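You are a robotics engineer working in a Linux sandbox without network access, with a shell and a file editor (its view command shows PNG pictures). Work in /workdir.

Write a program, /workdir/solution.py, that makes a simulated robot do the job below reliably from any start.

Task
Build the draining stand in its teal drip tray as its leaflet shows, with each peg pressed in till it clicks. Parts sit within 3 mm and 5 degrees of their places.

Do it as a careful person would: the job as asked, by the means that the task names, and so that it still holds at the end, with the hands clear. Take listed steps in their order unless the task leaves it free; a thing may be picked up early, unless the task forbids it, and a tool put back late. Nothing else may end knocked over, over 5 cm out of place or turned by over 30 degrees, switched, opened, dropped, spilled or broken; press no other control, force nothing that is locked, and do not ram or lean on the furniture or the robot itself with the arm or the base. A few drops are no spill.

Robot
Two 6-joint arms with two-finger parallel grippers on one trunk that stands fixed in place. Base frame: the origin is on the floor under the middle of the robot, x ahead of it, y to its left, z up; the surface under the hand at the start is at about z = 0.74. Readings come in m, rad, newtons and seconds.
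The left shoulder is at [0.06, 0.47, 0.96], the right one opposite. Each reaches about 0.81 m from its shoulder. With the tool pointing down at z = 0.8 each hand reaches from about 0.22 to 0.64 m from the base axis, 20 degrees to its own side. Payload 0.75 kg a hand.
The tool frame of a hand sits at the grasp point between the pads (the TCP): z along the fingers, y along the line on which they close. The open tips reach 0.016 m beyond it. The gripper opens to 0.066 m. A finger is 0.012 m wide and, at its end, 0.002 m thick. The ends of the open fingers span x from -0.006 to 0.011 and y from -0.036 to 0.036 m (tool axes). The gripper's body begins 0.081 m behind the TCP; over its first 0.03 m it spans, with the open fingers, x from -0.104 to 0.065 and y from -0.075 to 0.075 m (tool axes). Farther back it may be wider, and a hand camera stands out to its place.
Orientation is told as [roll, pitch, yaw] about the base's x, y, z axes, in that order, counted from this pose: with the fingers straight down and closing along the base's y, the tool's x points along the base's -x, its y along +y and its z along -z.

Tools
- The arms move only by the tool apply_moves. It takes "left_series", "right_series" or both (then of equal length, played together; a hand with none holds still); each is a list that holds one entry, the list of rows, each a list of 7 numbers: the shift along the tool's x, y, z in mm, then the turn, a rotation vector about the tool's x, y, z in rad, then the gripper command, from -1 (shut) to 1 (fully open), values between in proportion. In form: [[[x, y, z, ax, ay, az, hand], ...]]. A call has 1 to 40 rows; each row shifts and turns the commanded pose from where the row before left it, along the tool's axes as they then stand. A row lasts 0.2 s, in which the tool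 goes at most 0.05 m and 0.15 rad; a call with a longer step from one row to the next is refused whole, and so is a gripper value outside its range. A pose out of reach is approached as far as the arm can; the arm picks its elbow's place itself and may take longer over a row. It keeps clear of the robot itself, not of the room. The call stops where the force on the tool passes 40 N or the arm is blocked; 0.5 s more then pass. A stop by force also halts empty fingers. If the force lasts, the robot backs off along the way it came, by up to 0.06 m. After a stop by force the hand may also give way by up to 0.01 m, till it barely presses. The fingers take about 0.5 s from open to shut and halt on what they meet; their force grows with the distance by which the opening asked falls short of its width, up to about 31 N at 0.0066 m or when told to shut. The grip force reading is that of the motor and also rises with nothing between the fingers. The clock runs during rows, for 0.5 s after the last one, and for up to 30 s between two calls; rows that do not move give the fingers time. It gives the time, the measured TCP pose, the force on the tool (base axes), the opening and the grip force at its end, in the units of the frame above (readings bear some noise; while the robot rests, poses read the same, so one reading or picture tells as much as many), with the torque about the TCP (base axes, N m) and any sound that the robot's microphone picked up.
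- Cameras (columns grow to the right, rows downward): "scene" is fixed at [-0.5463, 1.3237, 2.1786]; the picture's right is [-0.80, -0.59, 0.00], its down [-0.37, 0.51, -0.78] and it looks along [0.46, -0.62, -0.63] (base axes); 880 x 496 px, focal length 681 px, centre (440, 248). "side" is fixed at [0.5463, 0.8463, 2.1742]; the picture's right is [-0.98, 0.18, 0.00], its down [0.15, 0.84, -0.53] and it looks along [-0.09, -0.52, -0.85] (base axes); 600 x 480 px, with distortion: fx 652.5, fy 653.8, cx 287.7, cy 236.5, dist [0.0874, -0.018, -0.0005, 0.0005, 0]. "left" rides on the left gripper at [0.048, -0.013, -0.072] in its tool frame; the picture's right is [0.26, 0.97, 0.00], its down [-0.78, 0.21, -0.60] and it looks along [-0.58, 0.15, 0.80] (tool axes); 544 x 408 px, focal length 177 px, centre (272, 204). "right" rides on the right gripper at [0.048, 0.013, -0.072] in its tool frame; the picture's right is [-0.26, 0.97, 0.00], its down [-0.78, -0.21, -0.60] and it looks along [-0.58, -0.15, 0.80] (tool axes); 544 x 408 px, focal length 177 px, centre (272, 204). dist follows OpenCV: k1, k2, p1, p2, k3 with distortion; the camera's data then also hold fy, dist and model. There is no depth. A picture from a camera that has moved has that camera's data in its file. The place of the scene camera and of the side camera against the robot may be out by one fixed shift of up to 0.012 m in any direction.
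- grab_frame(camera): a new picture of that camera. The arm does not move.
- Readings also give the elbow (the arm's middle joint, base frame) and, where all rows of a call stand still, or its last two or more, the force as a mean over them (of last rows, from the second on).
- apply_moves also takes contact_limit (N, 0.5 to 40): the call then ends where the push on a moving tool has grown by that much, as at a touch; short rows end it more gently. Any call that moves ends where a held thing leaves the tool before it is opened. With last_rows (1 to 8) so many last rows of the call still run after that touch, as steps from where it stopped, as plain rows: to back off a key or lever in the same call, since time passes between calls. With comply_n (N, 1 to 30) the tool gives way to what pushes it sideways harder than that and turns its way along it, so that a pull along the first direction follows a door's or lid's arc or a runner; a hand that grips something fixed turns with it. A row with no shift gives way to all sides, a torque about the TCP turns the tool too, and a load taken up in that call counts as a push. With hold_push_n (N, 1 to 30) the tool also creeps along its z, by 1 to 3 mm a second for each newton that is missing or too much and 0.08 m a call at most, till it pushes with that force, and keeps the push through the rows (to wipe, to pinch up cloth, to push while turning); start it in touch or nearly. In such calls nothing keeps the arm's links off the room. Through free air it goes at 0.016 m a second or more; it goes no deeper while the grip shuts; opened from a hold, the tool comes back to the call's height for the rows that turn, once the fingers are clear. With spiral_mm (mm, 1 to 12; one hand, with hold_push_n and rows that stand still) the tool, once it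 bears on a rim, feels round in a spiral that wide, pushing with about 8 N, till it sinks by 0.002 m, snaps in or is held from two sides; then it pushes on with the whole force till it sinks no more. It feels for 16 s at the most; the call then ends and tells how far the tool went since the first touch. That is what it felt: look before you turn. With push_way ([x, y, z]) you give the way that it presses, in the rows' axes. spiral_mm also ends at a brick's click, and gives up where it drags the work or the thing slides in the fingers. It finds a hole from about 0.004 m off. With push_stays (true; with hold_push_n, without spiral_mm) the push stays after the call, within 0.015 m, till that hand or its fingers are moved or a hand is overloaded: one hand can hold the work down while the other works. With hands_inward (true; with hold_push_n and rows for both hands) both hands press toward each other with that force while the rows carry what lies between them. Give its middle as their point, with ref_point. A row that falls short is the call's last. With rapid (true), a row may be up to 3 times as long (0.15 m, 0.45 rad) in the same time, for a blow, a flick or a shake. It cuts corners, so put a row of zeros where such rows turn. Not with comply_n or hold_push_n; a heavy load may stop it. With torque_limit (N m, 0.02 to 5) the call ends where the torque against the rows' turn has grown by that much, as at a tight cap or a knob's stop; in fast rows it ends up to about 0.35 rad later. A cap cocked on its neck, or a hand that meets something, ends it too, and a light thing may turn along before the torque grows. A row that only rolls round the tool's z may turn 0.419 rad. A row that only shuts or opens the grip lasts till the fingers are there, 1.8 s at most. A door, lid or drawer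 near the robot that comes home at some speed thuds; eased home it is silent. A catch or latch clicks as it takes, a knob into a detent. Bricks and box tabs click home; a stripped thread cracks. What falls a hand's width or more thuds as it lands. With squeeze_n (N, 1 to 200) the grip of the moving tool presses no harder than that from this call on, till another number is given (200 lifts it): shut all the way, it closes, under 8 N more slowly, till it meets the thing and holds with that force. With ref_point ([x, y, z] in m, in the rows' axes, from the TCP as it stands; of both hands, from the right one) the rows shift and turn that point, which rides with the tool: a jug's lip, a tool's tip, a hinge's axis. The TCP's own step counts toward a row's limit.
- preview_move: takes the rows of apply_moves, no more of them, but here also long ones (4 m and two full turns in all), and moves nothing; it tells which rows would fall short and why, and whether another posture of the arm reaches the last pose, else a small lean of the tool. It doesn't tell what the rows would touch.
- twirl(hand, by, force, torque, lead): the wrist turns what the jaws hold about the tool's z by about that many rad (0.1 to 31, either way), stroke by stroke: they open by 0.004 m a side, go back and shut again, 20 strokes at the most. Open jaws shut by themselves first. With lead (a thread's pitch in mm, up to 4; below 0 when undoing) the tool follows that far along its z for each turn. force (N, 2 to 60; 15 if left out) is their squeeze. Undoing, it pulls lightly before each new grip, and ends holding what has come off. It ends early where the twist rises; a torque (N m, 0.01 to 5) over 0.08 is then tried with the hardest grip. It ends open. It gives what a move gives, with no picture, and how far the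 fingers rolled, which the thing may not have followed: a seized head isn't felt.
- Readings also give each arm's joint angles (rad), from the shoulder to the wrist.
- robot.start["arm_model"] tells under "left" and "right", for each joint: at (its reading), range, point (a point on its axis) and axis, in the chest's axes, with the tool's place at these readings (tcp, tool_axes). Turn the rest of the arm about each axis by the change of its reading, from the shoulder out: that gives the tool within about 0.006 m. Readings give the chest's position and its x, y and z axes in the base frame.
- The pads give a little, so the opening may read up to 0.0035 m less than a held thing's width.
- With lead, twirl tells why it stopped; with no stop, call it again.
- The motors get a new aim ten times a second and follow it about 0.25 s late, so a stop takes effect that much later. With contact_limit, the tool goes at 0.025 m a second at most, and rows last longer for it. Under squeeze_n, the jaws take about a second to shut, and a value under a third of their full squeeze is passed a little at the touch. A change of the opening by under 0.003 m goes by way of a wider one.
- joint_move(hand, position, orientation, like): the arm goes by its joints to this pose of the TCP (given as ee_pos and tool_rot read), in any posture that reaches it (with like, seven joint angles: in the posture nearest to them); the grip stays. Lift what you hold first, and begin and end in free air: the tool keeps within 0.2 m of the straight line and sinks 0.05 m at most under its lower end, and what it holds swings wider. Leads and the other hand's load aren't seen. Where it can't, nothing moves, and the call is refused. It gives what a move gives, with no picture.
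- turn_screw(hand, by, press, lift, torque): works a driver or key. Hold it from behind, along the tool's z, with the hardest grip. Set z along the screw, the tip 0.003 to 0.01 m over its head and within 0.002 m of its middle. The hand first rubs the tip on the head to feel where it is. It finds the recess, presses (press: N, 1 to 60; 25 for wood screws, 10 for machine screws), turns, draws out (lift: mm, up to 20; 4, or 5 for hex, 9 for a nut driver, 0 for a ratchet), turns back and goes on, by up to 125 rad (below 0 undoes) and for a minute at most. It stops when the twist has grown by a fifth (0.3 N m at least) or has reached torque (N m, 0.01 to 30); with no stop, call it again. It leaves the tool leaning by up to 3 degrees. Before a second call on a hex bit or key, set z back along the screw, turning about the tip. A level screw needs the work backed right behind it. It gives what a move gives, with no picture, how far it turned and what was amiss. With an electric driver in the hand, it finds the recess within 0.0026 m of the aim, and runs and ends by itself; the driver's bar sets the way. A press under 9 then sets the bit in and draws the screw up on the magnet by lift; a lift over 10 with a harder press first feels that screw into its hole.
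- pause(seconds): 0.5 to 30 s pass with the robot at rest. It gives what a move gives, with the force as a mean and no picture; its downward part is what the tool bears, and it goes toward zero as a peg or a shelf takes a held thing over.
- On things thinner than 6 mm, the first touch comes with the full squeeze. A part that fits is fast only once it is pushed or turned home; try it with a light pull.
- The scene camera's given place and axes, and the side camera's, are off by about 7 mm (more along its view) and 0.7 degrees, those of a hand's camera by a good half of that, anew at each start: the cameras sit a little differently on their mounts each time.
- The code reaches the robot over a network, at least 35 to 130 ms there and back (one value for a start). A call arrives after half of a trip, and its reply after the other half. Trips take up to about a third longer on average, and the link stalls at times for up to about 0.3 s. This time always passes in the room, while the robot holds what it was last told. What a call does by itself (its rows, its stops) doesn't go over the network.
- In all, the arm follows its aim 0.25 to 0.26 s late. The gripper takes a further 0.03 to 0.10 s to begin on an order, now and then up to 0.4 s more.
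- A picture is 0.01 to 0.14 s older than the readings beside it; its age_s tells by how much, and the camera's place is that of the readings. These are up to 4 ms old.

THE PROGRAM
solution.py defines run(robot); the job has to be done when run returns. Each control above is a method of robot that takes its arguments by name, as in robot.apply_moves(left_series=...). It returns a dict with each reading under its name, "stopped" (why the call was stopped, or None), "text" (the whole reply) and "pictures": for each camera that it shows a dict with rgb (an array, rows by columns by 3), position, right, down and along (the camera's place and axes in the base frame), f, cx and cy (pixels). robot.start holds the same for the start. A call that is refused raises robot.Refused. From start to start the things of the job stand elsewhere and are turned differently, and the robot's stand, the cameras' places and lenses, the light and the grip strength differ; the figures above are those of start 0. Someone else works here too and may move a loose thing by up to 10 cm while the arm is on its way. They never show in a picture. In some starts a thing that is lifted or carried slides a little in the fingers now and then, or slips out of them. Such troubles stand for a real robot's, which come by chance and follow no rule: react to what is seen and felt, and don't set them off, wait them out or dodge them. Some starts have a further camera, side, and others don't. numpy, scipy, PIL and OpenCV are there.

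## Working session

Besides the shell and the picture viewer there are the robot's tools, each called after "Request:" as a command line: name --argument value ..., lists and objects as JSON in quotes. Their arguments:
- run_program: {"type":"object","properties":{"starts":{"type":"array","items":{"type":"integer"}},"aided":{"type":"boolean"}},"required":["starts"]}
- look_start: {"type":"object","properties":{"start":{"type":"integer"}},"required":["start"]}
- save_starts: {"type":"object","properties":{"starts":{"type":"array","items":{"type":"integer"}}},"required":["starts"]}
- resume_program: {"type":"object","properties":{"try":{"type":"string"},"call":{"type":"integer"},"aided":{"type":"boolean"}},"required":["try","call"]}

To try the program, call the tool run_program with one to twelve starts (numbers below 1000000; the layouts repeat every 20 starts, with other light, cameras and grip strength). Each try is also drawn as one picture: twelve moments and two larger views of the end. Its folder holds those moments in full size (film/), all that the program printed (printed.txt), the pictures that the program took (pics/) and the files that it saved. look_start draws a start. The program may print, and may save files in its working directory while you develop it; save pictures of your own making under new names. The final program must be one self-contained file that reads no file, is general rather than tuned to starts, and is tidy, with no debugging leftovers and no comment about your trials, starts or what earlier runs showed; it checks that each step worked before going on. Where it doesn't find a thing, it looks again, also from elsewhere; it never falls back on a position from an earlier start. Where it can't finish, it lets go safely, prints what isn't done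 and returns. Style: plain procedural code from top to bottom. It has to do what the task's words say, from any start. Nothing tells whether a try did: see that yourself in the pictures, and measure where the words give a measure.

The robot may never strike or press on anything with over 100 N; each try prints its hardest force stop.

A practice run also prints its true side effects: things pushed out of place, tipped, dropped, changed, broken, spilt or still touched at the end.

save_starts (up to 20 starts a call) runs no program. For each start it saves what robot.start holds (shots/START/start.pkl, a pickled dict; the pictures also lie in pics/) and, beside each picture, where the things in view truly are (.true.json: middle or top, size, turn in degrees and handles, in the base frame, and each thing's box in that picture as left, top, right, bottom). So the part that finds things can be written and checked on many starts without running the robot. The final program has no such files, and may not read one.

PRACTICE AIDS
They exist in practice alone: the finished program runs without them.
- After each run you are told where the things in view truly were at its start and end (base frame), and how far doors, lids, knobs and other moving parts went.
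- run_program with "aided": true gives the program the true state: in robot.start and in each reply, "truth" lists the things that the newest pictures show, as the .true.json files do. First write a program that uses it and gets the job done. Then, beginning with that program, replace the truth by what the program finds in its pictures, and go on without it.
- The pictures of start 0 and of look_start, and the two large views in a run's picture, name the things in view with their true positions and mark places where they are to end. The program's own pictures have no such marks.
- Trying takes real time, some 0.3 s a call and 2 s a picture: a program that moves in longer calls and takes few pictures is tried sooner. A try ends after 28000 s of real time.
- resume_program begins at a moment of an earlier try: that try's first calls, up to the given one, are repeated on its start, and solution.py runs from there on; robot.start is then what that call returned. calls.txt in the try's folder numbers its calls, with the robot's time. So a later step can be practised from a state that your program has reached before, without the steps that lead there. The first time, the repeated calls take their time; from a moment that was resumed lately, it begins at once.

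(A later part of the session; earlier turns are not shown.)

View /workdir/v/a.png

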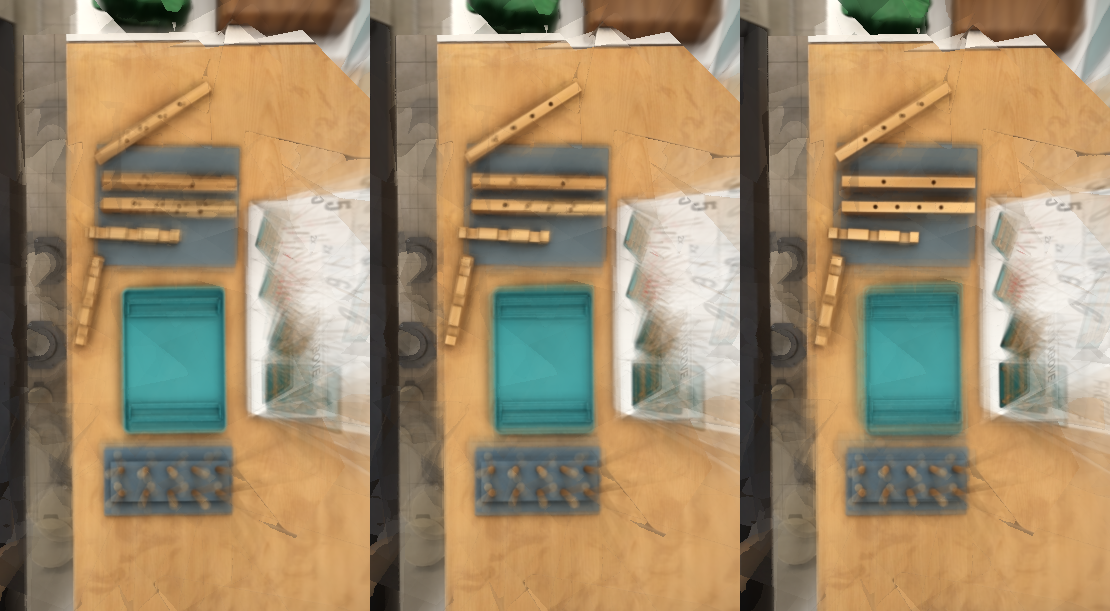

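```bash
cd /workdir; ls; wc -l src/*.py; cat src/p1_geometry.py
```

```text
an2.py
an3.py
an4.py
an5.py
an6.py
an7.py
ba.py
base.py
build.sh
dev.py
e1.py
e2.py
exp1.py
exp2.py
exp3.py
exp4.py
exp5.py
exp6.py
fake.py
kfit.py
lst.py
mont.py
ortho.py
pics
rec.py
runs
sfm.py
shots
solution.py
src
src_old
start0
t1.py
t10.py
t11.py
t2.py
t3.py
t4.py
t5.py
t6.py
t7.py
t8.py
t9.py
v
  191 src/p1_geometry.py
  232 src/p2_motion.py
  265 src/p3_vision.py
   91 src/p4_finding.py
  158 src/p5_parts.py
  110 src/p6_looking.py
 1047 total
"""Builds the draining stand in its drip tray: bearers, plate rails, cup rail, long pegs, short pegs.

Both arms first measure their own errors on the tray's outline. Every part is then found by fitting
its edges in the hand cameras' pictures, looked at again before it is gripped and before it is set
down, and checked in its place afterwards. Lengths are in metres, poses are 4 x 4 matrices.
"""
import cv2
import numpy as np
from scipy.spatial import cKDTree
from scipy.spatial.transform import Rotation

HANDS = ('left', 'right')
TABLE = 0.74
MAT = 0.008
WIDTH = 0.020
NOTCH = 0.021
TRAY_SIZE = np.array([0.290, 0.210, 0.014])
TRAY_CORNER = 0.012
TRAY_WALL = np.array([(-0.0003, 0.0135), (0.0, 0.0122), (-0.0022, 0.004)])
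TRAY_FLOOR = 0.003
POCKETS = (-0.105, 0.105)
LANES = (-0.062, 0.0, 0.062)
HOLE_RADIUS = 0.0045
BARS = {
    'bearer': dict(length=0.180, height=0.028, notches=LANES, depth=0.008, notched=1, holes=()),
    'plate rail': dict(length=0.266, height=0.026, notches=POCKETS, depth=0.007, notched=-1,
                       holes=(-0.066, -0.022, 0.022, 0.066)),
    'cup rail': dict(length=0.266, height=0.026, notches=POCKETS, depth=0.007, notched=-1,
                     holes=(-0.050, 0.050)),
}
PEGS = {'long peg': 0.137, 'short peg': 0.087}
PEG_RADIUS = 0.0065
TENON = 0.015
TENON_RADIUS = 0.004
PEG_FOOT = TABLE + 0.010
DOWN = np.diag([-1.0, 1.0, -1.0])
UP = np.array([0.0, 0.0, 1.0])

ARMS = {}
WORLD = {}


# ---------------------------------------------------------------- poses (single or stacked)

def pose(position=(0, 0, 0), turn=np.eye(3)):
    T = np.zeros(np.broadcast_shapes(np.shape(position)[:-1], turn.shape[:-2]) + (4, 4))
    T[..., :3, :3], T[..., :3, 3], T[..., 3, 3] = turn, position, 1
    return T


def spin(axis, angles):
    """Rotations about the x, y or z axis (0, 1 or 2)."""
    i, j = (axis + 1) % 3, (axis + 2) % 3
    R = np.zeros(np.shape(angles) + (3, 3))
    R[..., axis, axis], R[..., i, i], R[..., j, j] = 1, np.cos(angles), np.cos(angles)
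    R[..., j, i], R[..., i, j] = np.sin(angles), -np.sin(angles)
    return R


def rotation(vector):
    return Rotation.from_rotvec(vector).as_matrix()


def rotation_vector(R):
    return Rotation.from_matrix(R).as_rotvec()


def inverse(T):
    back = np.swapaxes(T[..., :3, :3], -1, -2)
    return pose(-(back @ T[..., :3, 3:])[..., 0], back)


def difference(A, B):
    """Shift and turn that lead from A to B, in A's axes."""
    D = inverse(A) @ B
    return np.concatenate([D[..., :3, 3], rotation_vector(D[..., :3, :3])], -1)


def moved(T, step):
    step = np.array(step, float)
    return T @ pose(step[..., :3], rotation(step[..., 3:]))


def shifted(T, shift):
    return pose(shift) @ T


def carry(T, points):
    offset = T[..., :3, 3] if T.ndim == 2 else T[..., None, :3, 3]
    return np.asarray(points) @ np.swapaxes(T[..., :3, :3], -1, -2) + offset


def size(v):
    return np.linalg.norm(v, axis=-1)


def unit(v):
    return v / np.maximum(size(v), 1e-12)[..., None]


def heading(T):
    return np.arctan2(T[1, 0], T[0, 0])


def flat_pose(x, y, z, yaw):
    return pose((x, y, z), spin(2, yaw))


# ---------------------------------------------------------------- arms

JOINT_AXES = (2, 1, 1, 0, 1, 0)
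TOOL_IN_WRIST = spin(1, np.pi / 2)
EASY_RANGE = np.array([(-1.5, 1.5), (-2.6, -0.2), (0.36, 2.5), (-2.2, 2.2), (0.3, 1.85), (-2.95, 2.95)])
NO_ERRORS = np.zeros(17)


def new_arm(start, hand):
    """An arm's record. Its angles count from the arm stretched out ahead. 'errors' holds what the
    readings miss: the base's shift and turn, five joint offsets and the camera's shift and turn."""
    model = start['arm_model'][hand]
    points = np.array(model['point'])[size(np.array(model['axis'])) > 0.5]
    upper, fore, palm = size(np.diff([points[1], points[2], points[4], model['tcp']], axis=0))
    arm = dict(hand=hand, shoulder=points[1] + start['chest position'], lengths=(0, upper, fore, 0, 0, palm),
               errors=NO_ERRORS, way=np.zeros(6), grip=1.0, load=None,
               mount=inverse(read_pose(start, hand)) @ camera_pose(start['pictures'][hand]),
               lens=lens_of(start['pictures'][hand]))
    take_reading(arm, start)
    anchor(arm)
    return arm


def read_pose(reply, hand):
    return pose(reply[hand + '_ee_pos'], Rotation.from_euler('xyz', reply[hand + '_tool_rot']).as_matrix() @ DOWN)


def camera_pose(picture):
    axes = np.array([picture[key] for key in ('right', 'down', 'along')]).T
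    return pose(picture['position'], rotation(rotation_vector(axes)))


def lens_of(picture):
    return dict(shape=picture['rgb'].shape[:2], f=picture['f'], centre=np.array([picture['cx'], picture['cy']]) - 0.5)


def take_reading(arm, reply):
    hand = arm['hand']
    arm.update(q=joints_for(arm, read_pose(reply, hand), NO_ERRORS), opening=reply[hand + '_grip_width'],
               force=np.array(reply[hand + '_force']))


def chain(arm, q, errors=None):
    """The tool's pose at joint readings q, with each joint's axis and a point on it."""
    errors = arm['errors'] if errors is None else errors
    q = q + np.r_[0, errors[6:11]]
    R = np.broadcast_to(rotation(errors[3:6]), q.shape[:-1] + (3, 3))
    point = np.broadcast_to(arm['shoulder'] + errors[:3], q.shape[:-1] + (3,))
    axes, points = [], []
    for i, axis in enumerate(JOINT_AXES):
        axes.append(R[..., axis])
        points.append(point)
        R = R @ spin(axis, q[..., i])
        point = point + arm['lengths'][i] * R[..., 0]
    return pose(point, R @ TOOL_IN_WRIST), np.stack(axes, -2), np.stack(points, -2)


def tool_pose(arm, q=None, errors=None):
    return chain(arm, arm['q'] if q is None else q, errors)[0]


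def eye_in_tool(arm, errors=None):
    return moved(arm['mount'], (arm['errors'] if errors is None else errors)[11:])


def joints_for(arm, goal, errors=None):
    """The joint readings, elbow up and wrist bent, that put the tool at the goal if it is in reach."""
    errors = arm['errors'] if errors is None else errors
    _, upper, fore, _, _, palm = arm['lengths']
    goal = inverse(pose(arm['shoulder'] + errors[:3], rotation(errors[3:6]))) @ goal
    x, y, z = np.moveaxis(goal[..., :3, 3] - palm * goal[..., :3, 2], -1, 0)
    waist = np.arctan2(y, x)
    elbow = np.arccos(np.clip((x * x + y * y + z * z - upper ** 2 - fore ** 2) / (2 * upper * fore), -1, 1))
    shoulder = -np.arctan2(z, np.hypot(x, y)) - np.arctan2(fore * np.sin(elbow), upper + fore * np.cos(elbow))
    W = spin(1, -shoulder - elbow) @ spin(2, -waist) @ goal[..., :3, :3] @ TOOL_IN_WRIST.T
    wrist = (np.arctan2(W[..., 1, 0], -W[..., 2, 0]), np.arccos(np.clip(W[..., 0, 0], -1, 1)),
             np.arctan2(W[..., 0, 1], W[..., 0, 2]))
    return np.stack([waist, shoulder, elbow, *wrist], -1) - np.r_[0, errors[6:11]]


def room(q):
    """How far the joints are from the ends of their easy range; below zero outside it."""
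    return np.minimum(q - EASY_RANGE[:, 0], EASY_RANGE[:, 1] - q).min(-1)
```

```bash
cd /workdir; cat src/p2_motion.py
```

```text
# ---------------------------------------------------------------- keeping clear

def finger_points():
    """Points on the surface of the finger at +y, with its inner face at y = 0."""
    points = []
    for z, near, far, thick in FINGER_CUTS:
        across = np.linspace(near, far, 2 + int((far - near) / 0.011))
        points += [(x, thick, z) for x in across] + [(x, y, z) for x in (near, far) for y in (0, thick / 2)]
    return np.c_[points, np.zeros(len(points))]


FINGER_CUTS = np.array([(16, -4, 9, 3), (8, -6, 11, 5), (0, -8, 12, 10), (-10, -11, 14.5, 14.5),
                        (-20, -16, 16, 20), (-30, -19, 19, 23), (-40, -23, 23, 26.5), (-50, -26, 28, 27),
                        (-60, -22, 22, 30), (-70, -21, 21, 30)]) / 1000
FINGER = finger_points()
FINGER_BALLS = np.array([(2.5, 2, 10, 9), (1, 6, -5, 14), (0, 11, -25, 21), (0, 14, -50, 28)]) / 1000
PALM = np.array([(x, y, -85, 20) for x in (-22, 9) for y in range(-63, 64, 21)]
                + [(47, y, -82, 21) for y in (-13, 13)]
                + [(x, y, -107, 25) for x in (-50, -72, -94) for y in (-14, 14)]
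                + [(0, 0, z, 45) for z in (-125, -160, -200)]) / 1000
WIDEST = 0.066
AMPLE = 0.04


def hand_balls(opening, finger=FINGER):
    """The hand as balls (x, y, z, radius) in its own axes."""
    finger = finger + (0, opening / 2, 0, 0)
    return np.vstack([finger, finger * (1, -1, 1, 1), PALM])


def load_balls(kind, hold):
    """A held part as balls along its length."""
    low, high = SHAPES[kind]['bounds']
    axis = np.eye(3)[np.argmax(high - low)]
    radius = PEG_RADIUS if kind in PEGS else 0.016
    line = (low + high) / 2 + np.linspace(-1, 1, 17)[:, None] * axis * ((high - low).max() / 2 - radius / 2)
    return np.c_[carry(hold, line), np.full(len(line), radius)]


def arm_balls(arm, q, balls):
    """Centres and radii of the given balls of the hand and of balls along the arm."""
    tool, _, pivots = chain(arm, q)
    share = np.linspace(0.2, 1, 5)[:, None]
    links = [pivots[..., i:i + 1, :] * (1 - share) + pivots[..., i + 1:i + 2, :] * share for i in (1, 2)]
    return np.concatenate([carry(tool, balls[:, :3]), *links], -2), np.r_[balls[:, 3], np.full(10, 0.05)]


def ball_gaps(centres, radii, other_centres, other_radii):
    squares = ((centres ** 2).sum(-1)[..., :, None] + (other_centres ** 2).sum(-1)[..., None, :]
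               - 2 * centres @ np.swapaxes(other_centres, -1, -2))
    return (np.sqrt(np.maximum(squares, 0)) - radii[:, None] - other_radii).min((-1, -2))


def box_gaps(thing, points):
    low, high = SHAPES[thing['kind']]['bounds']
    beyond = np.abs(carry(inverse(thing['pose']), points) - (low + high) / 2) - (high - low) / 2
    return size(np.maximum(beyond, 0)) + np.minimum(beyond.max(-1), 0)


def corners(thing):
    low, high = SHAPES[thing['kind']]['bounds']
    return carry(thing['pose'], np.where(np.indices((2, 2, 2)).reshape(3, -1).T, high, low))


def room_gaps(tools, balls, things):
    """For each pose of the tool, the least distance of its balls from the table and the things."""
    centres, radii = carry(tools, balls[:, :3]), balls[:, 3]
    low, high = (centres - radii[:, None]).min(1), (centres + radii[:, None]).max(1)
    gaps = np.minimum((centres[..., 2] - radii - MAT * (radii > 0.018)).min(1) - TABLE, AMPLE)
    for thing in things:
        box = corners(thing)
        near = ((low < box.max(0) + AMPLE) & (high > box.min(0) - AMPLE)).all(1)
        if near.any():
            gaps[near] = np.minimum(gaps[near], (box_gaps(thing, centres[near]) - radii).min(1))
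    return gaps


def partner(arm):
    return ARMS[HANDS[1 - HANDS.index(arm['hand'])]]


def things_but(*excepted):
    return [thing for thing in WORLD['things'] if not any(thing is other for other in excepted)]


def clearance(arm, q):
    """For each posture, the least distance of the arm and its load from all else."""
    load = [load_balls(arm['load']['kind'], arm['hold'])] if arm['load'] else []
    gaps = room_gaps(tool_pose(arm, q), np.vstack([hand_balls(arm['opening']), *load]), things_but(arm['load']))
    other = partner(arm)
    own = arm_balls(arm, q, np.vstack([hand_balls(arm['opening'], FINGER_BALLS), *load]))
    return np.minimum(gaps, ball_gaps(*own, *arm_balls(other, other['q'], hand_balls(other['opening'], FINGER_BALLS))))


def joint_line(start, goal):
    return np.linspace(start, goal, 2 + int(np.abs(goal - start).max() / 0.025))


def find_route(arm, goal):
    """The shortest of many routes by the joints that keeps clear, as its corners; or None."""
    start, chance = arm['q'], WORLD['chance']
    ends = np.array([start, goal])
    end_gaps, end_places = clearance(arm, ends), tool_pose(arm, ends)[:, :3, 3]
    raised = [ends - (0, rise, -rise * bend, 0, 0, 0) for rise in (0.1, 0.2, 0.35, 0.5) for bend in (0.0, 0.7)]
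    routes = [[]] + [[via[0]] for via in raised] + [[via[1]] for via in raised] + raised
    for count in (1, 2):
        shares = np.sort(chance.uniform(0, 1, (120, count, 1)), axis=1)
        routes += list(start + shares * (goal - start) + chance.normal(
            (0, -0.3, 0.2, 0, 0, 0), (0.2, 0.2, 0.3, 0.3, 0.3, 0.5), (120, count, 6)))
    routes = [np.array([start, *vias, goal]) for vias in routes if all(room(via) > -0.02 for via in vias)]
    for route in sorted(routes, key=lambda r: size(np.diff(r, axis=0) * (1, 1, 0.7, 0.3, 0.3, 0.2)).sum()):
        path = np.vstack([joint_line(a, b) for a, b in zip(route, route[1:])])
        away = size(tool_pose(arm, path)[:, None, :3, 3] - end_places)
        needed = np.minimum((end_gaps - 0.004 + 0.15 * away).min(1), 0.028)
        if all((clearance(arm, path[part]) > needed[part]).all() for part in (slice(2, None, 5), slice(None))):
            return route
    return None


# ---------------------------------------------------------------- moving

class Trouble(Exception):
    """A step did not work and has to be begun anew."""


SLACK = np.array([0.0006, 0.0006, 0.0008, 0.0015, 0.0015, 0.004])


def lag(arm, q):
    """The joints' sag under the arm's weight, and the half width of their friction's dead band."""
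    _, upper, fore, _, _, palm = arm['lengths']
    tool = tool_pose(arm, q)
    upper, fore = upper * np.cos(q[..., 1]), fore * np.cos(q[..., 1] + q[..., 2])
    palm = palm * (tool[..., 0, 2] * np.cos(q[..., 0]) + tool[..., 1, 2] * np.sin(q[..., 0]))
    sag, band = np.zeros(q.shape), np.zeros(q.shape) + (0.005, 0, 0.0075, 0.001, 0.001, 0.006)
    sag[..., 1], sag[..., 2] = -0.055 * upper - 0.028 * fore - 0.020 * palm, -0.035 * fore
    band[..., 1] = 0.0016 + 0.03 * (upper + 0.6 * fore + 0.3 * palm)
    return sag, band


def aim_for(arm, q, way):
    sag, band = lag(arm, q)
    return q + sag + way * band


def send(arm, steps, **options):
    """Plays steps of the tool (shifts and turns) and takes the readings."""
    rows = np.c_[np.asarray(steps) * (1000, 1000, 1000, 1, 1, 1), np.full(len(steps), arm['grip'])]
    reply = WORLD['robot'].apply_moves(**{arm['hand'] + '_series': [rows.tolist()]}, **options)
    for each in ARMS.values():
        take_reading(each, reply)
        if each['load']:
            each['load']['pose'] = tool_pose(each) @ each['hold']
    return reply


def anchor(arm):
    """Takes the commanded posture to be the one that leaves a free arm where it is."""
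    arm['aim'], arm['meant'] = aim_for(arm, arm['q'], arm['way']), arm['q']


def follow(arm, path, pace, **options):
    """Leads the arm along a path of postures, allowing for sag and friction. pace is its longest step."""
    steps = difference(tool_pose(arm, path[:-1]), tool_pose(arm, path[1:]))
    gone = np.r_[0, np.cumsum(np.maximum(size(steps[:, :3]), 0.3 * size(steps[:, 3:])) + 1e-9)]
    count = 2 + int(np.ceil(gone[-1] / pace))
    ease = np.cumsum(np.minimum(np.minimum(np.arange(count) + 1, count - np.arange(count)), 3))
    stations = np.array([np.interp(ease / ease[-1] * gone[-1], gone, joint) for joint in path.T]).T
    ways, turned_at = [], path[0]
    for i, station in enumerate(stations):
        ahead = stations[min(i + 2, count - 1)] - turned_at
        arm['way'] = np.where(np.abs(ahead) > SLACK, np.sign(ahead), arm['way'])
        turned_at = np.where((station - turned_at) * arm['way'] > 0, station, turned_at)
        ways.append(arm['way'])
    aims = np.vstack([arm['aim'], aim_for(arm, stations, np.array(ways))])
    poses = tool_pose(arm, aims, NO_ERRORS)
    steps = difference(poses[:-1], poses[1:])
    parts = np.ceil(np.maximum(size(steps[:, :3]) / 0.049, size(steps[:, 3:]) / 0.149) + 1e-9).astype(int)
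    steps = np.vstack([np.repeat(steps / parts[:, None], parts, axis=0), np.zeros(6)])
    arm['aim'], arm['meant'] = aims[-1], path[-1]
    for first in range(0, len(steps), 40):
        reply = send(arm, steps[first:first + 40], **options)
        if reply['stopped']:
            arm['way'] = np.zeros(6)
            anchor(arm)
            break
    return reply


def move(arm, path, pace):
    """Follows a path through free air."""
    reply = follow(arm, path, pace)
    anchor(arm)
    if reply['stopped']:
        raise Trouble('the %s arm was stopped: %s' % (arm['hand'], reply['stopped']))


def travel(arm, goal):
    route = find_route(arm, goal)
    if route is None:
        raise Trouble('the %s arm has no clear route' % arm['hand'])
    for corner in route[1:]:
        move(arm, joint_line(arm['q'], corner), 0.03 if arm['load'] else 0.04)


def straight(arm, goal):
    """The postures on the tool's straight way from where it is meant to be to the goal."""
    start = tool_pose(arm, arm['meant'])
    path = joints_for(arm, moved(start, np.linspace(0, 1, 16)[:, None] * difference(start, goal)))
    if room(path).min() < min(-0.1, room(path[0]) - 0.02) or np.abs(np.diff(path, axis=0)).max() > 0.3:
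        raise Trouble('the way is beyond the %s arm' % arm['hand'])
    return path


def glide(arm, goal, pace=0.01):
    move(arm, straight(arm, goal), pace)


def settle(arm, goal, points=((0, 0, 0),), within=0.0007, tries=5):
    """Corrects the tool's pose till the given points, in its axes, are where the goal would put them."""
    for _ in range(tries):
        miss = carry(tool_pose(arm), points) - carry(goal, points)
        if size(miss * (1, 1, 0.5)).max() < within:
            break
        glide(arm, goal)


def set_grip(arm, opening, **options):
    arm['grip'] = float(np.clip(2 * opening / WIDEST - 1, -1, 1))
    return send(arm, np.zeros((4, 6)), **options)
```

```bash
cd /workdir; cat src/p3_vision.py src/p4_finding.py
```

```text
# ---------------------------------------------------------------- shapes

def segment(a, b):
    """Points along an edge, each with the edge's direction."""
    a, b = np.array(a, float), np.array(b, float)
    count = max(2, int(size(b - a) / 0.005))
    along = (np.arange(count) + 1.0) / (count + 1.0)
    return np.c_[a + along[:, None] * (b - a), np.tile(unit(b - a), (count, 1))]


def arc(centre, radius, angles):
    c, s, zero = np.cos(angles), np.sin(angles), np.zeros(len(angles))
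    return np.c_[centre + radius * np.c_[c, s, zero], -s, c, zero]


def bar_shape(length, height, notches, depth, notched, holes):
    """Edges and solid boxes of a bar: x along it, z up, origin in its middle."""
    top, floor, side = notched * height / 2, notched * (height / 2 - depth), WIDTH / 2
    cuts = [-length / 2] + [n + s * NOTCH / 2 for n in notches for s in (-1, 1)] + [length / 2]
    profile, boxes = [(-length / 2, -top)], [((-length / 2, -side, -top), (length / 2, side, floor))]
    for i, (a, b) in enumerate(zip(cuts, cuts[1:])):
        profile += [(a, floor if i % 2 else top), (b, floor if i % 2 else top)]
        if i % 2 == 0:
            boxes.append(((a, -side, -top), (b, side, top)))
    profile.append((length / 2, -top))
    edges = []
    for (x0, z0), (x1, z1) in zip(profile, profile[1:] + profile[:1]):
        edges += [segment((x0, y, z0), (x1, y, z1)) for y in (-side, side)]
        edges.append(segment((x0, -side, z0), (x0, side, z0)))
    rims = [arc((x, 0, height / 2), HOLE_RADIUS, np.arange(12) * np.pi / 6) for x in holes]
    return dict(edges=np.vstack(edges), rims=np.vstack(rims) if rims else np.zeros((0, 6)),
                boxes=np.sort(np.array(boxes), axis=1))


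def tray_shape():
    """The tray's outline, counter-clockwise, with the origin in the middle of its underside."""
    x, y = TRAY_SIZE[:2] / 2
    r = TRAY_CORNER
    edges = [segment((x, r - y, 0), (x, y - r, 0)), segment((x - r, y, 0), (r - x, y, 0)),
             segment((-x, y - r, 0), (-x, r - y, 0)), segment((r - x, -y, 0), (x - r, -y, 0))]
    return dict(edges=np.vstack(edges), boxes=np.array([((-x, -y, 0), (x, y, TRAY_SIZE[2]))]))


def peg_shape(length):
    """A peg stands along z with the origin at its tip."""
    r = PEG_RADIUS * 0.9
    return dict(boxes=np.array([((-r, -r, TENON), (r, r, length)), ((-r / 2, -r / 2, 0), (r / 2, r / 2, TENON))]))


def with_bounds(shape):
    low, high = shape['boxes'][:, 0].min(0), shape['boxes'][:, 1].max(0)
    return dict(shape, bounds=(low, high), radius=size(high - low) / 2)


SHAPES = {kind: with_bounds(shape) for kind, shape in {
    'tray': tray_shape(),
    'leaflet': dict(boxes=np.array([((0, -0.215, -0.02), (0.15, 0.215, 0.305))])),
    'holder': dict(boxes=np.array([((-0.122, -0.048, 0), (0.122, 0.048, 0.028))])),
    'unseen back': dict(boxes=np.array([((0, -0.25, 0), (0.2, 0.3, 0.28))])),
    'unseen side': dict(boxes=np.array([((0.25, -0.5, 0), (0.7, -0.2, 0.15))])),
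    **{kind: bar_shape(**sizes) for kind, sizes in BARS.items()},
    **{kind: peg_shape(length) for kind, length in PEGS.items()}}.items()}
PLAIN, TEAL_EDGE, HOLE_EDGE = range(3)


def hidden(thing, eye, points, shrink=0.0):
    """Which points the thing's boxes hide from the eye."""
    back = inverse(thing['pose'])
    start = carry(back, eye)
    rays = (carry(back, points) - start)[:, None]
    rays = np.where(np.abs(rays) < 1e-9, 1e-9, rays)
    boxes = SHAPES[thing['kind']]['boxes']
    a, b = (boxes[:, 0] + shrink - start) / rays, (boxes[:, 1] - shrink - start) / rays
    enter, leave = np.minimum(a, b).max(2), np.maximum(a, b).min(2)
    return ((enter < leave) & (enter < 1) & (leave > 0)).any(1)


def middle(thing):
    return carry(thing['pose'], np.mean(SHAPES[thing['kind']]['bounds'], 0))


def in_between(other, eye, thing):
    """Whether the other thing may hide some of the thing from the eye."""
    rays = [middle(each) - eye for each in (other, thing)]
    spans = [SHAPES[each['kind']]['radius'] / size(ray) for each, ray in zip((other, thing), rays)]
    return max(spans) > 0.7 or size(unit(rays[0]) - unit(rays[1])) < 1.2 * sum(spans)


def peg_outline(length, eye):
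    """The flanks and rims of a peg that are seen from the eye, given in the peg's axes."""
    facing, edges = np.arctan2(eye[1], eye[0]), []
    for radius, low, high in ((PEG_RADIUS, TENON, length), (TENON_RADIUS, 0.004, TENON * (eye[2] < TENON) + 0.008 * (eye[2] >= TENON))):
        graze = np.arccos(min(radius / size(eye[:2]), 1))
        for x, y, _ in arc((0, 0, 0), radius, facing + np.array([graze, -graze]))[:, :3]:
            edges.append(segment((x, y, low), (x, y, high)))
    round_about = facing + np.arange(-5.5, 6) * np.pi / 6
    edges.append(arc((0, 0, length), PEG_RADIUS, round_about if eye[2] > length + 0.01 else round_about[4:8]))
    edges.append(arc((0, 0, TENON), PEG_RADIUS, round_about[4:8]))
    return np.vstack(edges)


def outline(thing, eye):
    """The thing's edges as seen from the eye: points with directions in its own axes, and their sorts."""
    kind, shape = thing['kind'], SHAPES[thing['kind']]
    local = carry(inverse(thing['pose']), eye)
    if kind == 'tray':
        edges = shape['edges'].copy()
        outward = np.cross(edges[:, 3:], UP)
        distance = ((edges[:, :3] - local) * outward).sum(1)
        wall = TRAY_WALL[((distance[:, None] + TRAY_WALL[:, 0]) / (local[2] - TRAY_WALL[:, 1])).argmax(1)]
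        edges[:, :3] += outward * wall[:, :1] + UP * wall[:, 1:]
        return edges, np.full(len(edges), TEAL_EDGE)
    if kind in PEGS:
        edges = peg_outline(PEGS[kind], local)
        edges = edges[edges[:, 2] > 0.02 * thing.get('sunk', 0)]
        return edges, np.full(len(edges), PLAIN)
    edges = np.vstack([shape['edges'], shape['rims']])
    sorts = np.r_[np.full(len(shape['edges']), PLAIN), np.full(len(shape['rims']), HOLE_EDGE)]
    shown = ~hidden(thing, eye, carry(thing['pose'], edges[:, :3]), shrink=0.00005)
    return edges[shown], sorts[shown]


# ---------------------------------------------------------------- pictures

def finger_mask(arm):
    """Where the hand's own fingers may be in its camera's picture."""
    mask = np.zeros(arm['lens']['shape'], np.uint8)
    for finger in np.split(hand_balls(arm['opening'])[:2 * len(FINGER), :3], 2):
        pixels = project(dict(arm['lens'], pose=eye_in_tool(arm)), finger)
        hull = cv2.convexHull(pixels[pixels[:, 0] > -5e3].astype(np.int32))
        cv2.polylines(cv2.fillConvexPoly(mask, hull, 1), [hull], True, 1, 24)
    mask[-24:] = 1
    return mask > 0


def make_view(picture, arm=None):
    """A picture made ready for measuring, with a mask of what the dark robot leaves free."""
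    image = cv2.GaussianBlur(picture['rgb'].astype(np.float32), (0, 0), 0.7)
    image /= np.percentile(image.max(2), 85)
    red, green, blue = np.moveaxis(cv2.GaussianBlur(image, (0, 0), 1.0), 2, 0)
    bright = np.maximum(np.maximum(red, green), blue)
    view = dict(lens_of(picture), image=image, pose=camera_pose(picture))
    dark = bright < (0.16 if arm is None else np.where(finger_mask(arm), 0.33, 0.16))
    dark = cv2.morphologyEx(dark.astype(np.uint8), cv2.MORPH_OPEN, np.ones((5, 5), np.uint8))
    _, patches, stats, _ = cv2.connectedComponentsWithStats(dark)
    robot = (dark > 0) & (stats[:, cv2.CC_STAT_AREA] > 600)[patches]
    free = cv2.distanceTransform(np.pad(~robot, 1).astype(np.uint8), cv2.DIST_L2, 3)[1:-1, 1:-1]
    teal = ((np.minimum(green, 1.15 * blue) - red) / (green + red + 0.05) > 0.22).astype(np.float32)
    view.update(free=free, teal=teal)
    if arm is not None:
        view['arm'] = arm
        view['q'] = joints_for(arm, view['pose'] @ inverse(arm['mount']), NO_ERRORS)
        place_view(view)
    return view


def place_view(view):
    view['pose'] = tool_pose(view['arm'], view['q']) @ eye_in_tool(view['arm'])


def project(view, points):
    """Pixels of points; those behind the camera land outside the picture."""
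    local = carry(inverse(view['pose']), points)
    depth = local[..., 2:]
    return np.where(depth > 0.01, local[..., :2] / np.maximum(depth, 0.01) * view['f'] + view['centre'], -1e4)


def sample(image, pixels):
    grid = np.ascontiguousarray(pixels, np.float32)
    grid = grid.reshape(len(grid), -1, 2)
    values = cv2.remap(image, grid, None, cv2.INTER_LINEAR, borderMode=cv2.BORDER_CONSTANT)
    return values.reshape(pixels.shape[:-1] + image.shape[2:])


# ---------------------------------------------------------------- fitting edges

def edge_pixels(thing, view, edges):
    """Where edge points lie in the picture, and the edges' normals there."""
    pixels = project(view, carry(thing['pose'], edges[:, :3]))
    along = unit(project(view, carry(thing['pose'], edges[:, :3] + 1e-4 * edges[:, 3:])) - pixels)
    return pixels, along[:, ::-1] * (-1, 1)


def edge_marks(thing, view, others):
    """The edge points that this view should show clearly, and their sorts."""
    eye = view['pose'][:3, 3]
    edges, sorts = outline(thing, eye)
    points = carry(thing['pose'], edges[:, :3])
    pixels, normals = edge_pixels(thing, view, edges)
    keep = (sample(view['free'], pixels) > 4) & (size(points - eye) < 0.6)
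    for other in others:
        if keep.any() and in_between(other, eye, thing):
            keep[keep] = ~hidden(other, eye, points[keep], shrink=-0.001)
    edges, sorts, pixels, normals = (a[keep] for a in (edges, sorts, pixels, normals))
    i, j = cKDTree(pixels).query_pairs(5.5, output_type='ndarray').T
    crowded = ((np.abs(((pixels[i] - pixels[j]) * normals[i]).sum(1)) < 2.5)
               & (size(np.cross(edges[i, :3] - edges[j, :3], edges[i, 3:])) > 0.003)
               & (np.abs((normals[i] * normals[j]).sum(1)) > 0.8))
    keep = ~np.isin(np.arange(len(edges)), np.r_[i[crowded], j[crowded]]) | (sorts != PLAIN)
    return edges[keep], sorts[keep]


def find_edges(view, sorts, pixels, normals, reach):
    """For each mark, how far along its normal the picture's edge lies, and how sharp that edge is."""
    step = 0.5 if reach < 10 else 1.0
    offsets = np.arange(-reach - 2 * step, reach + 2.5 * step, step)
    line = pixels[:, None] + offsets[:, None] * normals[:, None]
    aside = 1.3 * normals[:, None, ::-1] * (-1, 1) * (sorts != HOLE_EDGE)[:, None, None]
    colours = sum(sample(view['image'], line + k * aside) for k in (-1, 0, 1)) / 3
    slope = (colours[:, 2:] - colours[:, :-2]) / (2 * step)
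    sharp = np.linalg.norm(slope, axis=2) / np.sqrt(3)
    sharp[sorts == TEAL_EDGE] = (slope @ (1, -0.5, -0.5))[sorts == TEAL_EDGE]
    sharp[sorts == HOLE_EDGE] = slope.mean(2)[sorts == HOLE_EDGE]
    before, middle, after = sharp[:, :-2], sharp[:, 1:-1], sharp[:, 2:]
    offsets = offsets[2:-2]
    peaks = (middle >= before) & (middle > after) & (sample(view['free'], line[:, 2:-2]) > 3)
    rim = sorts == TEAL_EDGE
    if rim.any():
        inside = sample(view['teal'], line[rim, 2:-2] - 2.5 * normals[rim, None])
        beyond = sample(view['image'], line[rim, 2:-2] + 2.5 * normals[rim, None])
        peaks[rim] &= (inside > 0.5) & (beyond[..., 0] > 0.35) & (beyond[..., 0] > 1.1 * beyond[..., 1])
    merit = np.where(peaks, np.sqrt(np.maximum(middle, 0)), 0) * np.exp(-0.5 * (offsets / reach) ** 2)
    best = np.arange(len(pixels)), merit.argmax(1)
    bend = np.minimum(before[best] + after[best] - 2 * middle[best], -1e-9)
    found = offsets[best[1]] + step * np.clip(0.5 * (before[best] - after[best]) / bend, -1, 1)
    return found, np.where(peaks[best], middle[best], 0)


def fit(thing, views, spread, reaches=(5, 3, 2, 2), others=()):
    """Moves a copy of the thing till its edges meet the pictures'. spread is how far it may be off, in
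    its own axes. The copy also tells the share of edges met, their number and the pose's information."""
    prior = thing['pose']
    others = [other for other in others if other is not thing]
    thing = dict(thing, met=0.0, marks=0, information=np.zeros((6, 6)))
    stiffness = np.diag(1 / np.asarray(spread, float) ** 2)
    for reach in reaches:
        rows, misses, weights = [], [], []
        for view in views:
            edges, sorts = edge_marks(thing, view, others)
            if len(edges) == 0:
                continue
            points, (pixels, normals) = edges[:, :3], edge_pixels(thing, view, edges)
            found, sharp = find_edges(view, sorts, pixels, normals, reach)
            relative = inverse(view['pose']) @ thing['pose']
            local = carry(relative, points)
            pull = np.c_[normals, -(normals * local[:, :2]).sum(1) / local[:, 2]] * view['f'] / local[:, 2:]
            pull = pull @ relative[:3, :3]
            rows.append(np.c_[pull, np.cross(points, pull)])
            misses.append(found)
            weights.append(np.clip((sharp - np.where(sorts == TEAL_EDGE, 0.02, 0.006)) / 0.025, 0, 1))
        if not rows:
            return dict(thing, met=0.0, marks=0)
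        rows, misses, weights = np.vstack(rows), np.concatenate(misses), np.concatenate(weights)
        scale = 4.0 * min(1.0, 40 * np.sqrt(len(views)) / max(weights.sum(), 1.0))
        drift, step = difference(prior, thing['pose']), np.zeros(6)
        for width in np.geomspace(reach, max(0.5, reach / 6), 5):
            trust = scale * weights / (1 + ((misses - rows @ step) / width) ** 2) ** 2
            information = rows.T @ (rows * trust[:, None])
            step = np.linalg.solve(information + stiffness, rows.T @ (trust * misses) - stiffness @ drift)
        left = misses - rows @ step
        thing.update(pose=moved(thing['pose'], step), information=information, marks=len(left),
                     met=float(np.mean((np.abs(left) < 0.9) * np.minimum(2 * weights, 1))))
    return thing


# ---------------------------------------------------------------- the tray and the arms' errors

def plan_pixels(view, corner, size, cell, height):
    """Pixels of the cells of a level grid; its rows run along y and its columns along x."""
    x, y = np.meshgrid(corner[0] + cell * np.arange(size[0]), corner[1] + cell * np.arange(size[1]))
    return project(view, np.dstack([x, y, np.full(x.shape, height)]))


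def spot_tray(views):
    """The tray, roughly, as the rectangle that best covers what is teal on the table; or None."""
    corner, size, cell = np.array([0.05, -0.55]), (200, 275), 0.004
    votes = np.zeros(size[::-1], np.float32)
    for view in views:
        pixels = plan_pixels(view, corner, size, cell, TABLE + 0.009)
        red, green, _ = np.moveaxis(sample(view['image'], pixels), 2, 0)
        bare = (red > 0.3) & (red > 0.75 * green)
        votes += (sample(view['teal'], pixels) - 0.7 * bare) * (sample(view['free'], pixels) > 2)
    x, y = np.meshgrid(*[cell * np.arange(-46, 47)] * 2)
    best = (0.0, None)
    for yaw in np.radians(np.arange(-90, 90, 2)):
        u, v = x * np.cos(yaw) + y * np.sin(yaw), y * np.cos(yaw) - x * np.sin(yaw)
        cover = (np.abs(u) < TRAY_SIZE[0] / 2) & (np.abs(v) < TRAY_SIZE[1] / 2)
        score = cv2.filter2D(votes, -1, (cover / cover.sum()).astype(np.float32), borderType=cv2.BORDER_CONSTANT)
        _, top, _, at = cv2.minMaxLoc(score)
        if top > best[0]:
            best = (top, flat_pose(*(corner + cell * np.array(at)), TABLE, yaw))
    return dict(kind='tray', pose=best[1]) if best[0] > 0.1 else None


def sight_tray(view, guess):
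    """The tray's pose before one camera, whatever the arm's errors, with a matrix that whitens its error."""
    loose = (0.04, 0.04, 0.02, 0.08, 0.08, 0.15)
    reaches = (25, 16, 10, 6, 3, 2, 2)
    found = fit(guess, [view], loose, reaches)
    if found['met'] < 0.6:
        spotted = spot_tray([view])
        if spotted is not None:
            found = max(found, fit(spotted, [view], loose, reaches), key=lambda tray: tray['met'])
    if found['met'] < 0.4 or found['marks'] < 50:
        return None
    if found['pose'][:2, 0] @ guess['pose'][:2, 0] < 0:
        half_turn = np.diag([-1.0, -1, 1, -1, -1, 1])
        found.update(pose=found['pose'] @ pose(turn=spin(2, np.pi)),
                     information=half_turn @ found['information'] @ half_turn)
    spread = np.linalg.inv(found['information'] + np.diag(np.array(loose) ** -2.0))
    spread += np.diag(np.array([0.0004] * 3 + [0.0012] * 3) ** 2)
    return dict(view=view, relative=inverse(view['pose']) @ found['pose'], pose=found['pose'],
                whiten=np.linalg.inv(np.linalg.cholesky(spread)))


ERROR_SPREAD = np.array([0.003] * 3 + [0.01, 0.01, 0.03] + [0.02, 0.02, 0.07, 0.05, 0.07]
                        + [0.006] * 3 + [0.005] * 3)


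def error_effect(arm, q, errors, point):
    """The camera's pose, and how each of the arm's errors shifts and turns what it sees at a point."""
    tool, axes, pivots = chain(arm, q, errors)
    eye = tool @ eye_in_tool(arm, errors)
    turns = np.vstack([np.zeros((3, 3)), np.eye(3), axes[1:], np.zeros((3, 3)), eye[:3, :3].T])
    pivots = np.vstack([np.tile(arm['shoulder'], (6, 1)), pivots[1:], np.tile(eye[:3, 3], (6, 1))])
    shifts = np.cross(turns, point - pivots)
    shifts[:3], shifts[11:14] = np.eye(3), eye[:3, :3].T
    return eye, np.c_[shifts, turns].T


def solve_errors(sightings, moved_at):
    """Both arms' errors from their sightings of the tray, which may have been moved before one of them."""
    errors = np.zeros((2, 17))
    trays = np.array([(*s['pose'][:2, 3], heading(s['pose'])) for s in (sightings[0], sightings[-1])])
    stiffness = np.r_[np.tile(ERROR_SPREAD, 2), np.full(6, 10.0)] ** -2.0
    for width in (100, 30, 10, 5, 3, 3, 3):
        normal, pull, misses = np.diag(stiffness), -stiffness * np.r_[errors.ravel(), np.zeros(6)], []
        for i, sighting in enumerate(sightings):
            view, side, spell = sighting['view'], HANDS.index(sighting['view']['arm']['hand']), int(i >= moved_at)
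            tray = flat_pose(*trays[spell, :2], TABLE, trays[spell, 2])
            eye, effect = error_effect(view['arm'], view['q'], errors[side], tray[:3, 3])
            rows = np.zeros((6, 40))
            rows[:, 17 * side:17 * side + 17] = effect
            rows[:, 34 + 3 * spell:37 + 3 * spell] = -np.eye(6)[:, (0, 1, 5)]
            rows = sighting['whiten'] @ np.kron(np.eye(2), tray[:3, :3].T) @ rows
            miss = sighting['whiten'] @ difference(eye @ sighting['relative'], tray)
            misses.append(np.linalg.norm(miss))
            weight = 1 / (1 + (misses[-1] / width) ** 2)
            normal, pull = normal + weight * rows.T @ rows, pull + weight * rows.T @ miss
        step = np.linalg.solve(normal, pull)
        errors, trays = errors + step[:34].reshape(2, 17), trays + step[34:].reshape(2, 3)
    misses = np.array(misses)
    return dict(errors=errors, tray=flat_pose(*trays[1, :2], TABLE, trays[1, 2]), misses=misses, moved_at=moved_at,
                cost=9 * np.log1p((misses / 3) ** 2).sum() + ((errors / ERROR_SPREAD) ** 2).sum())
```

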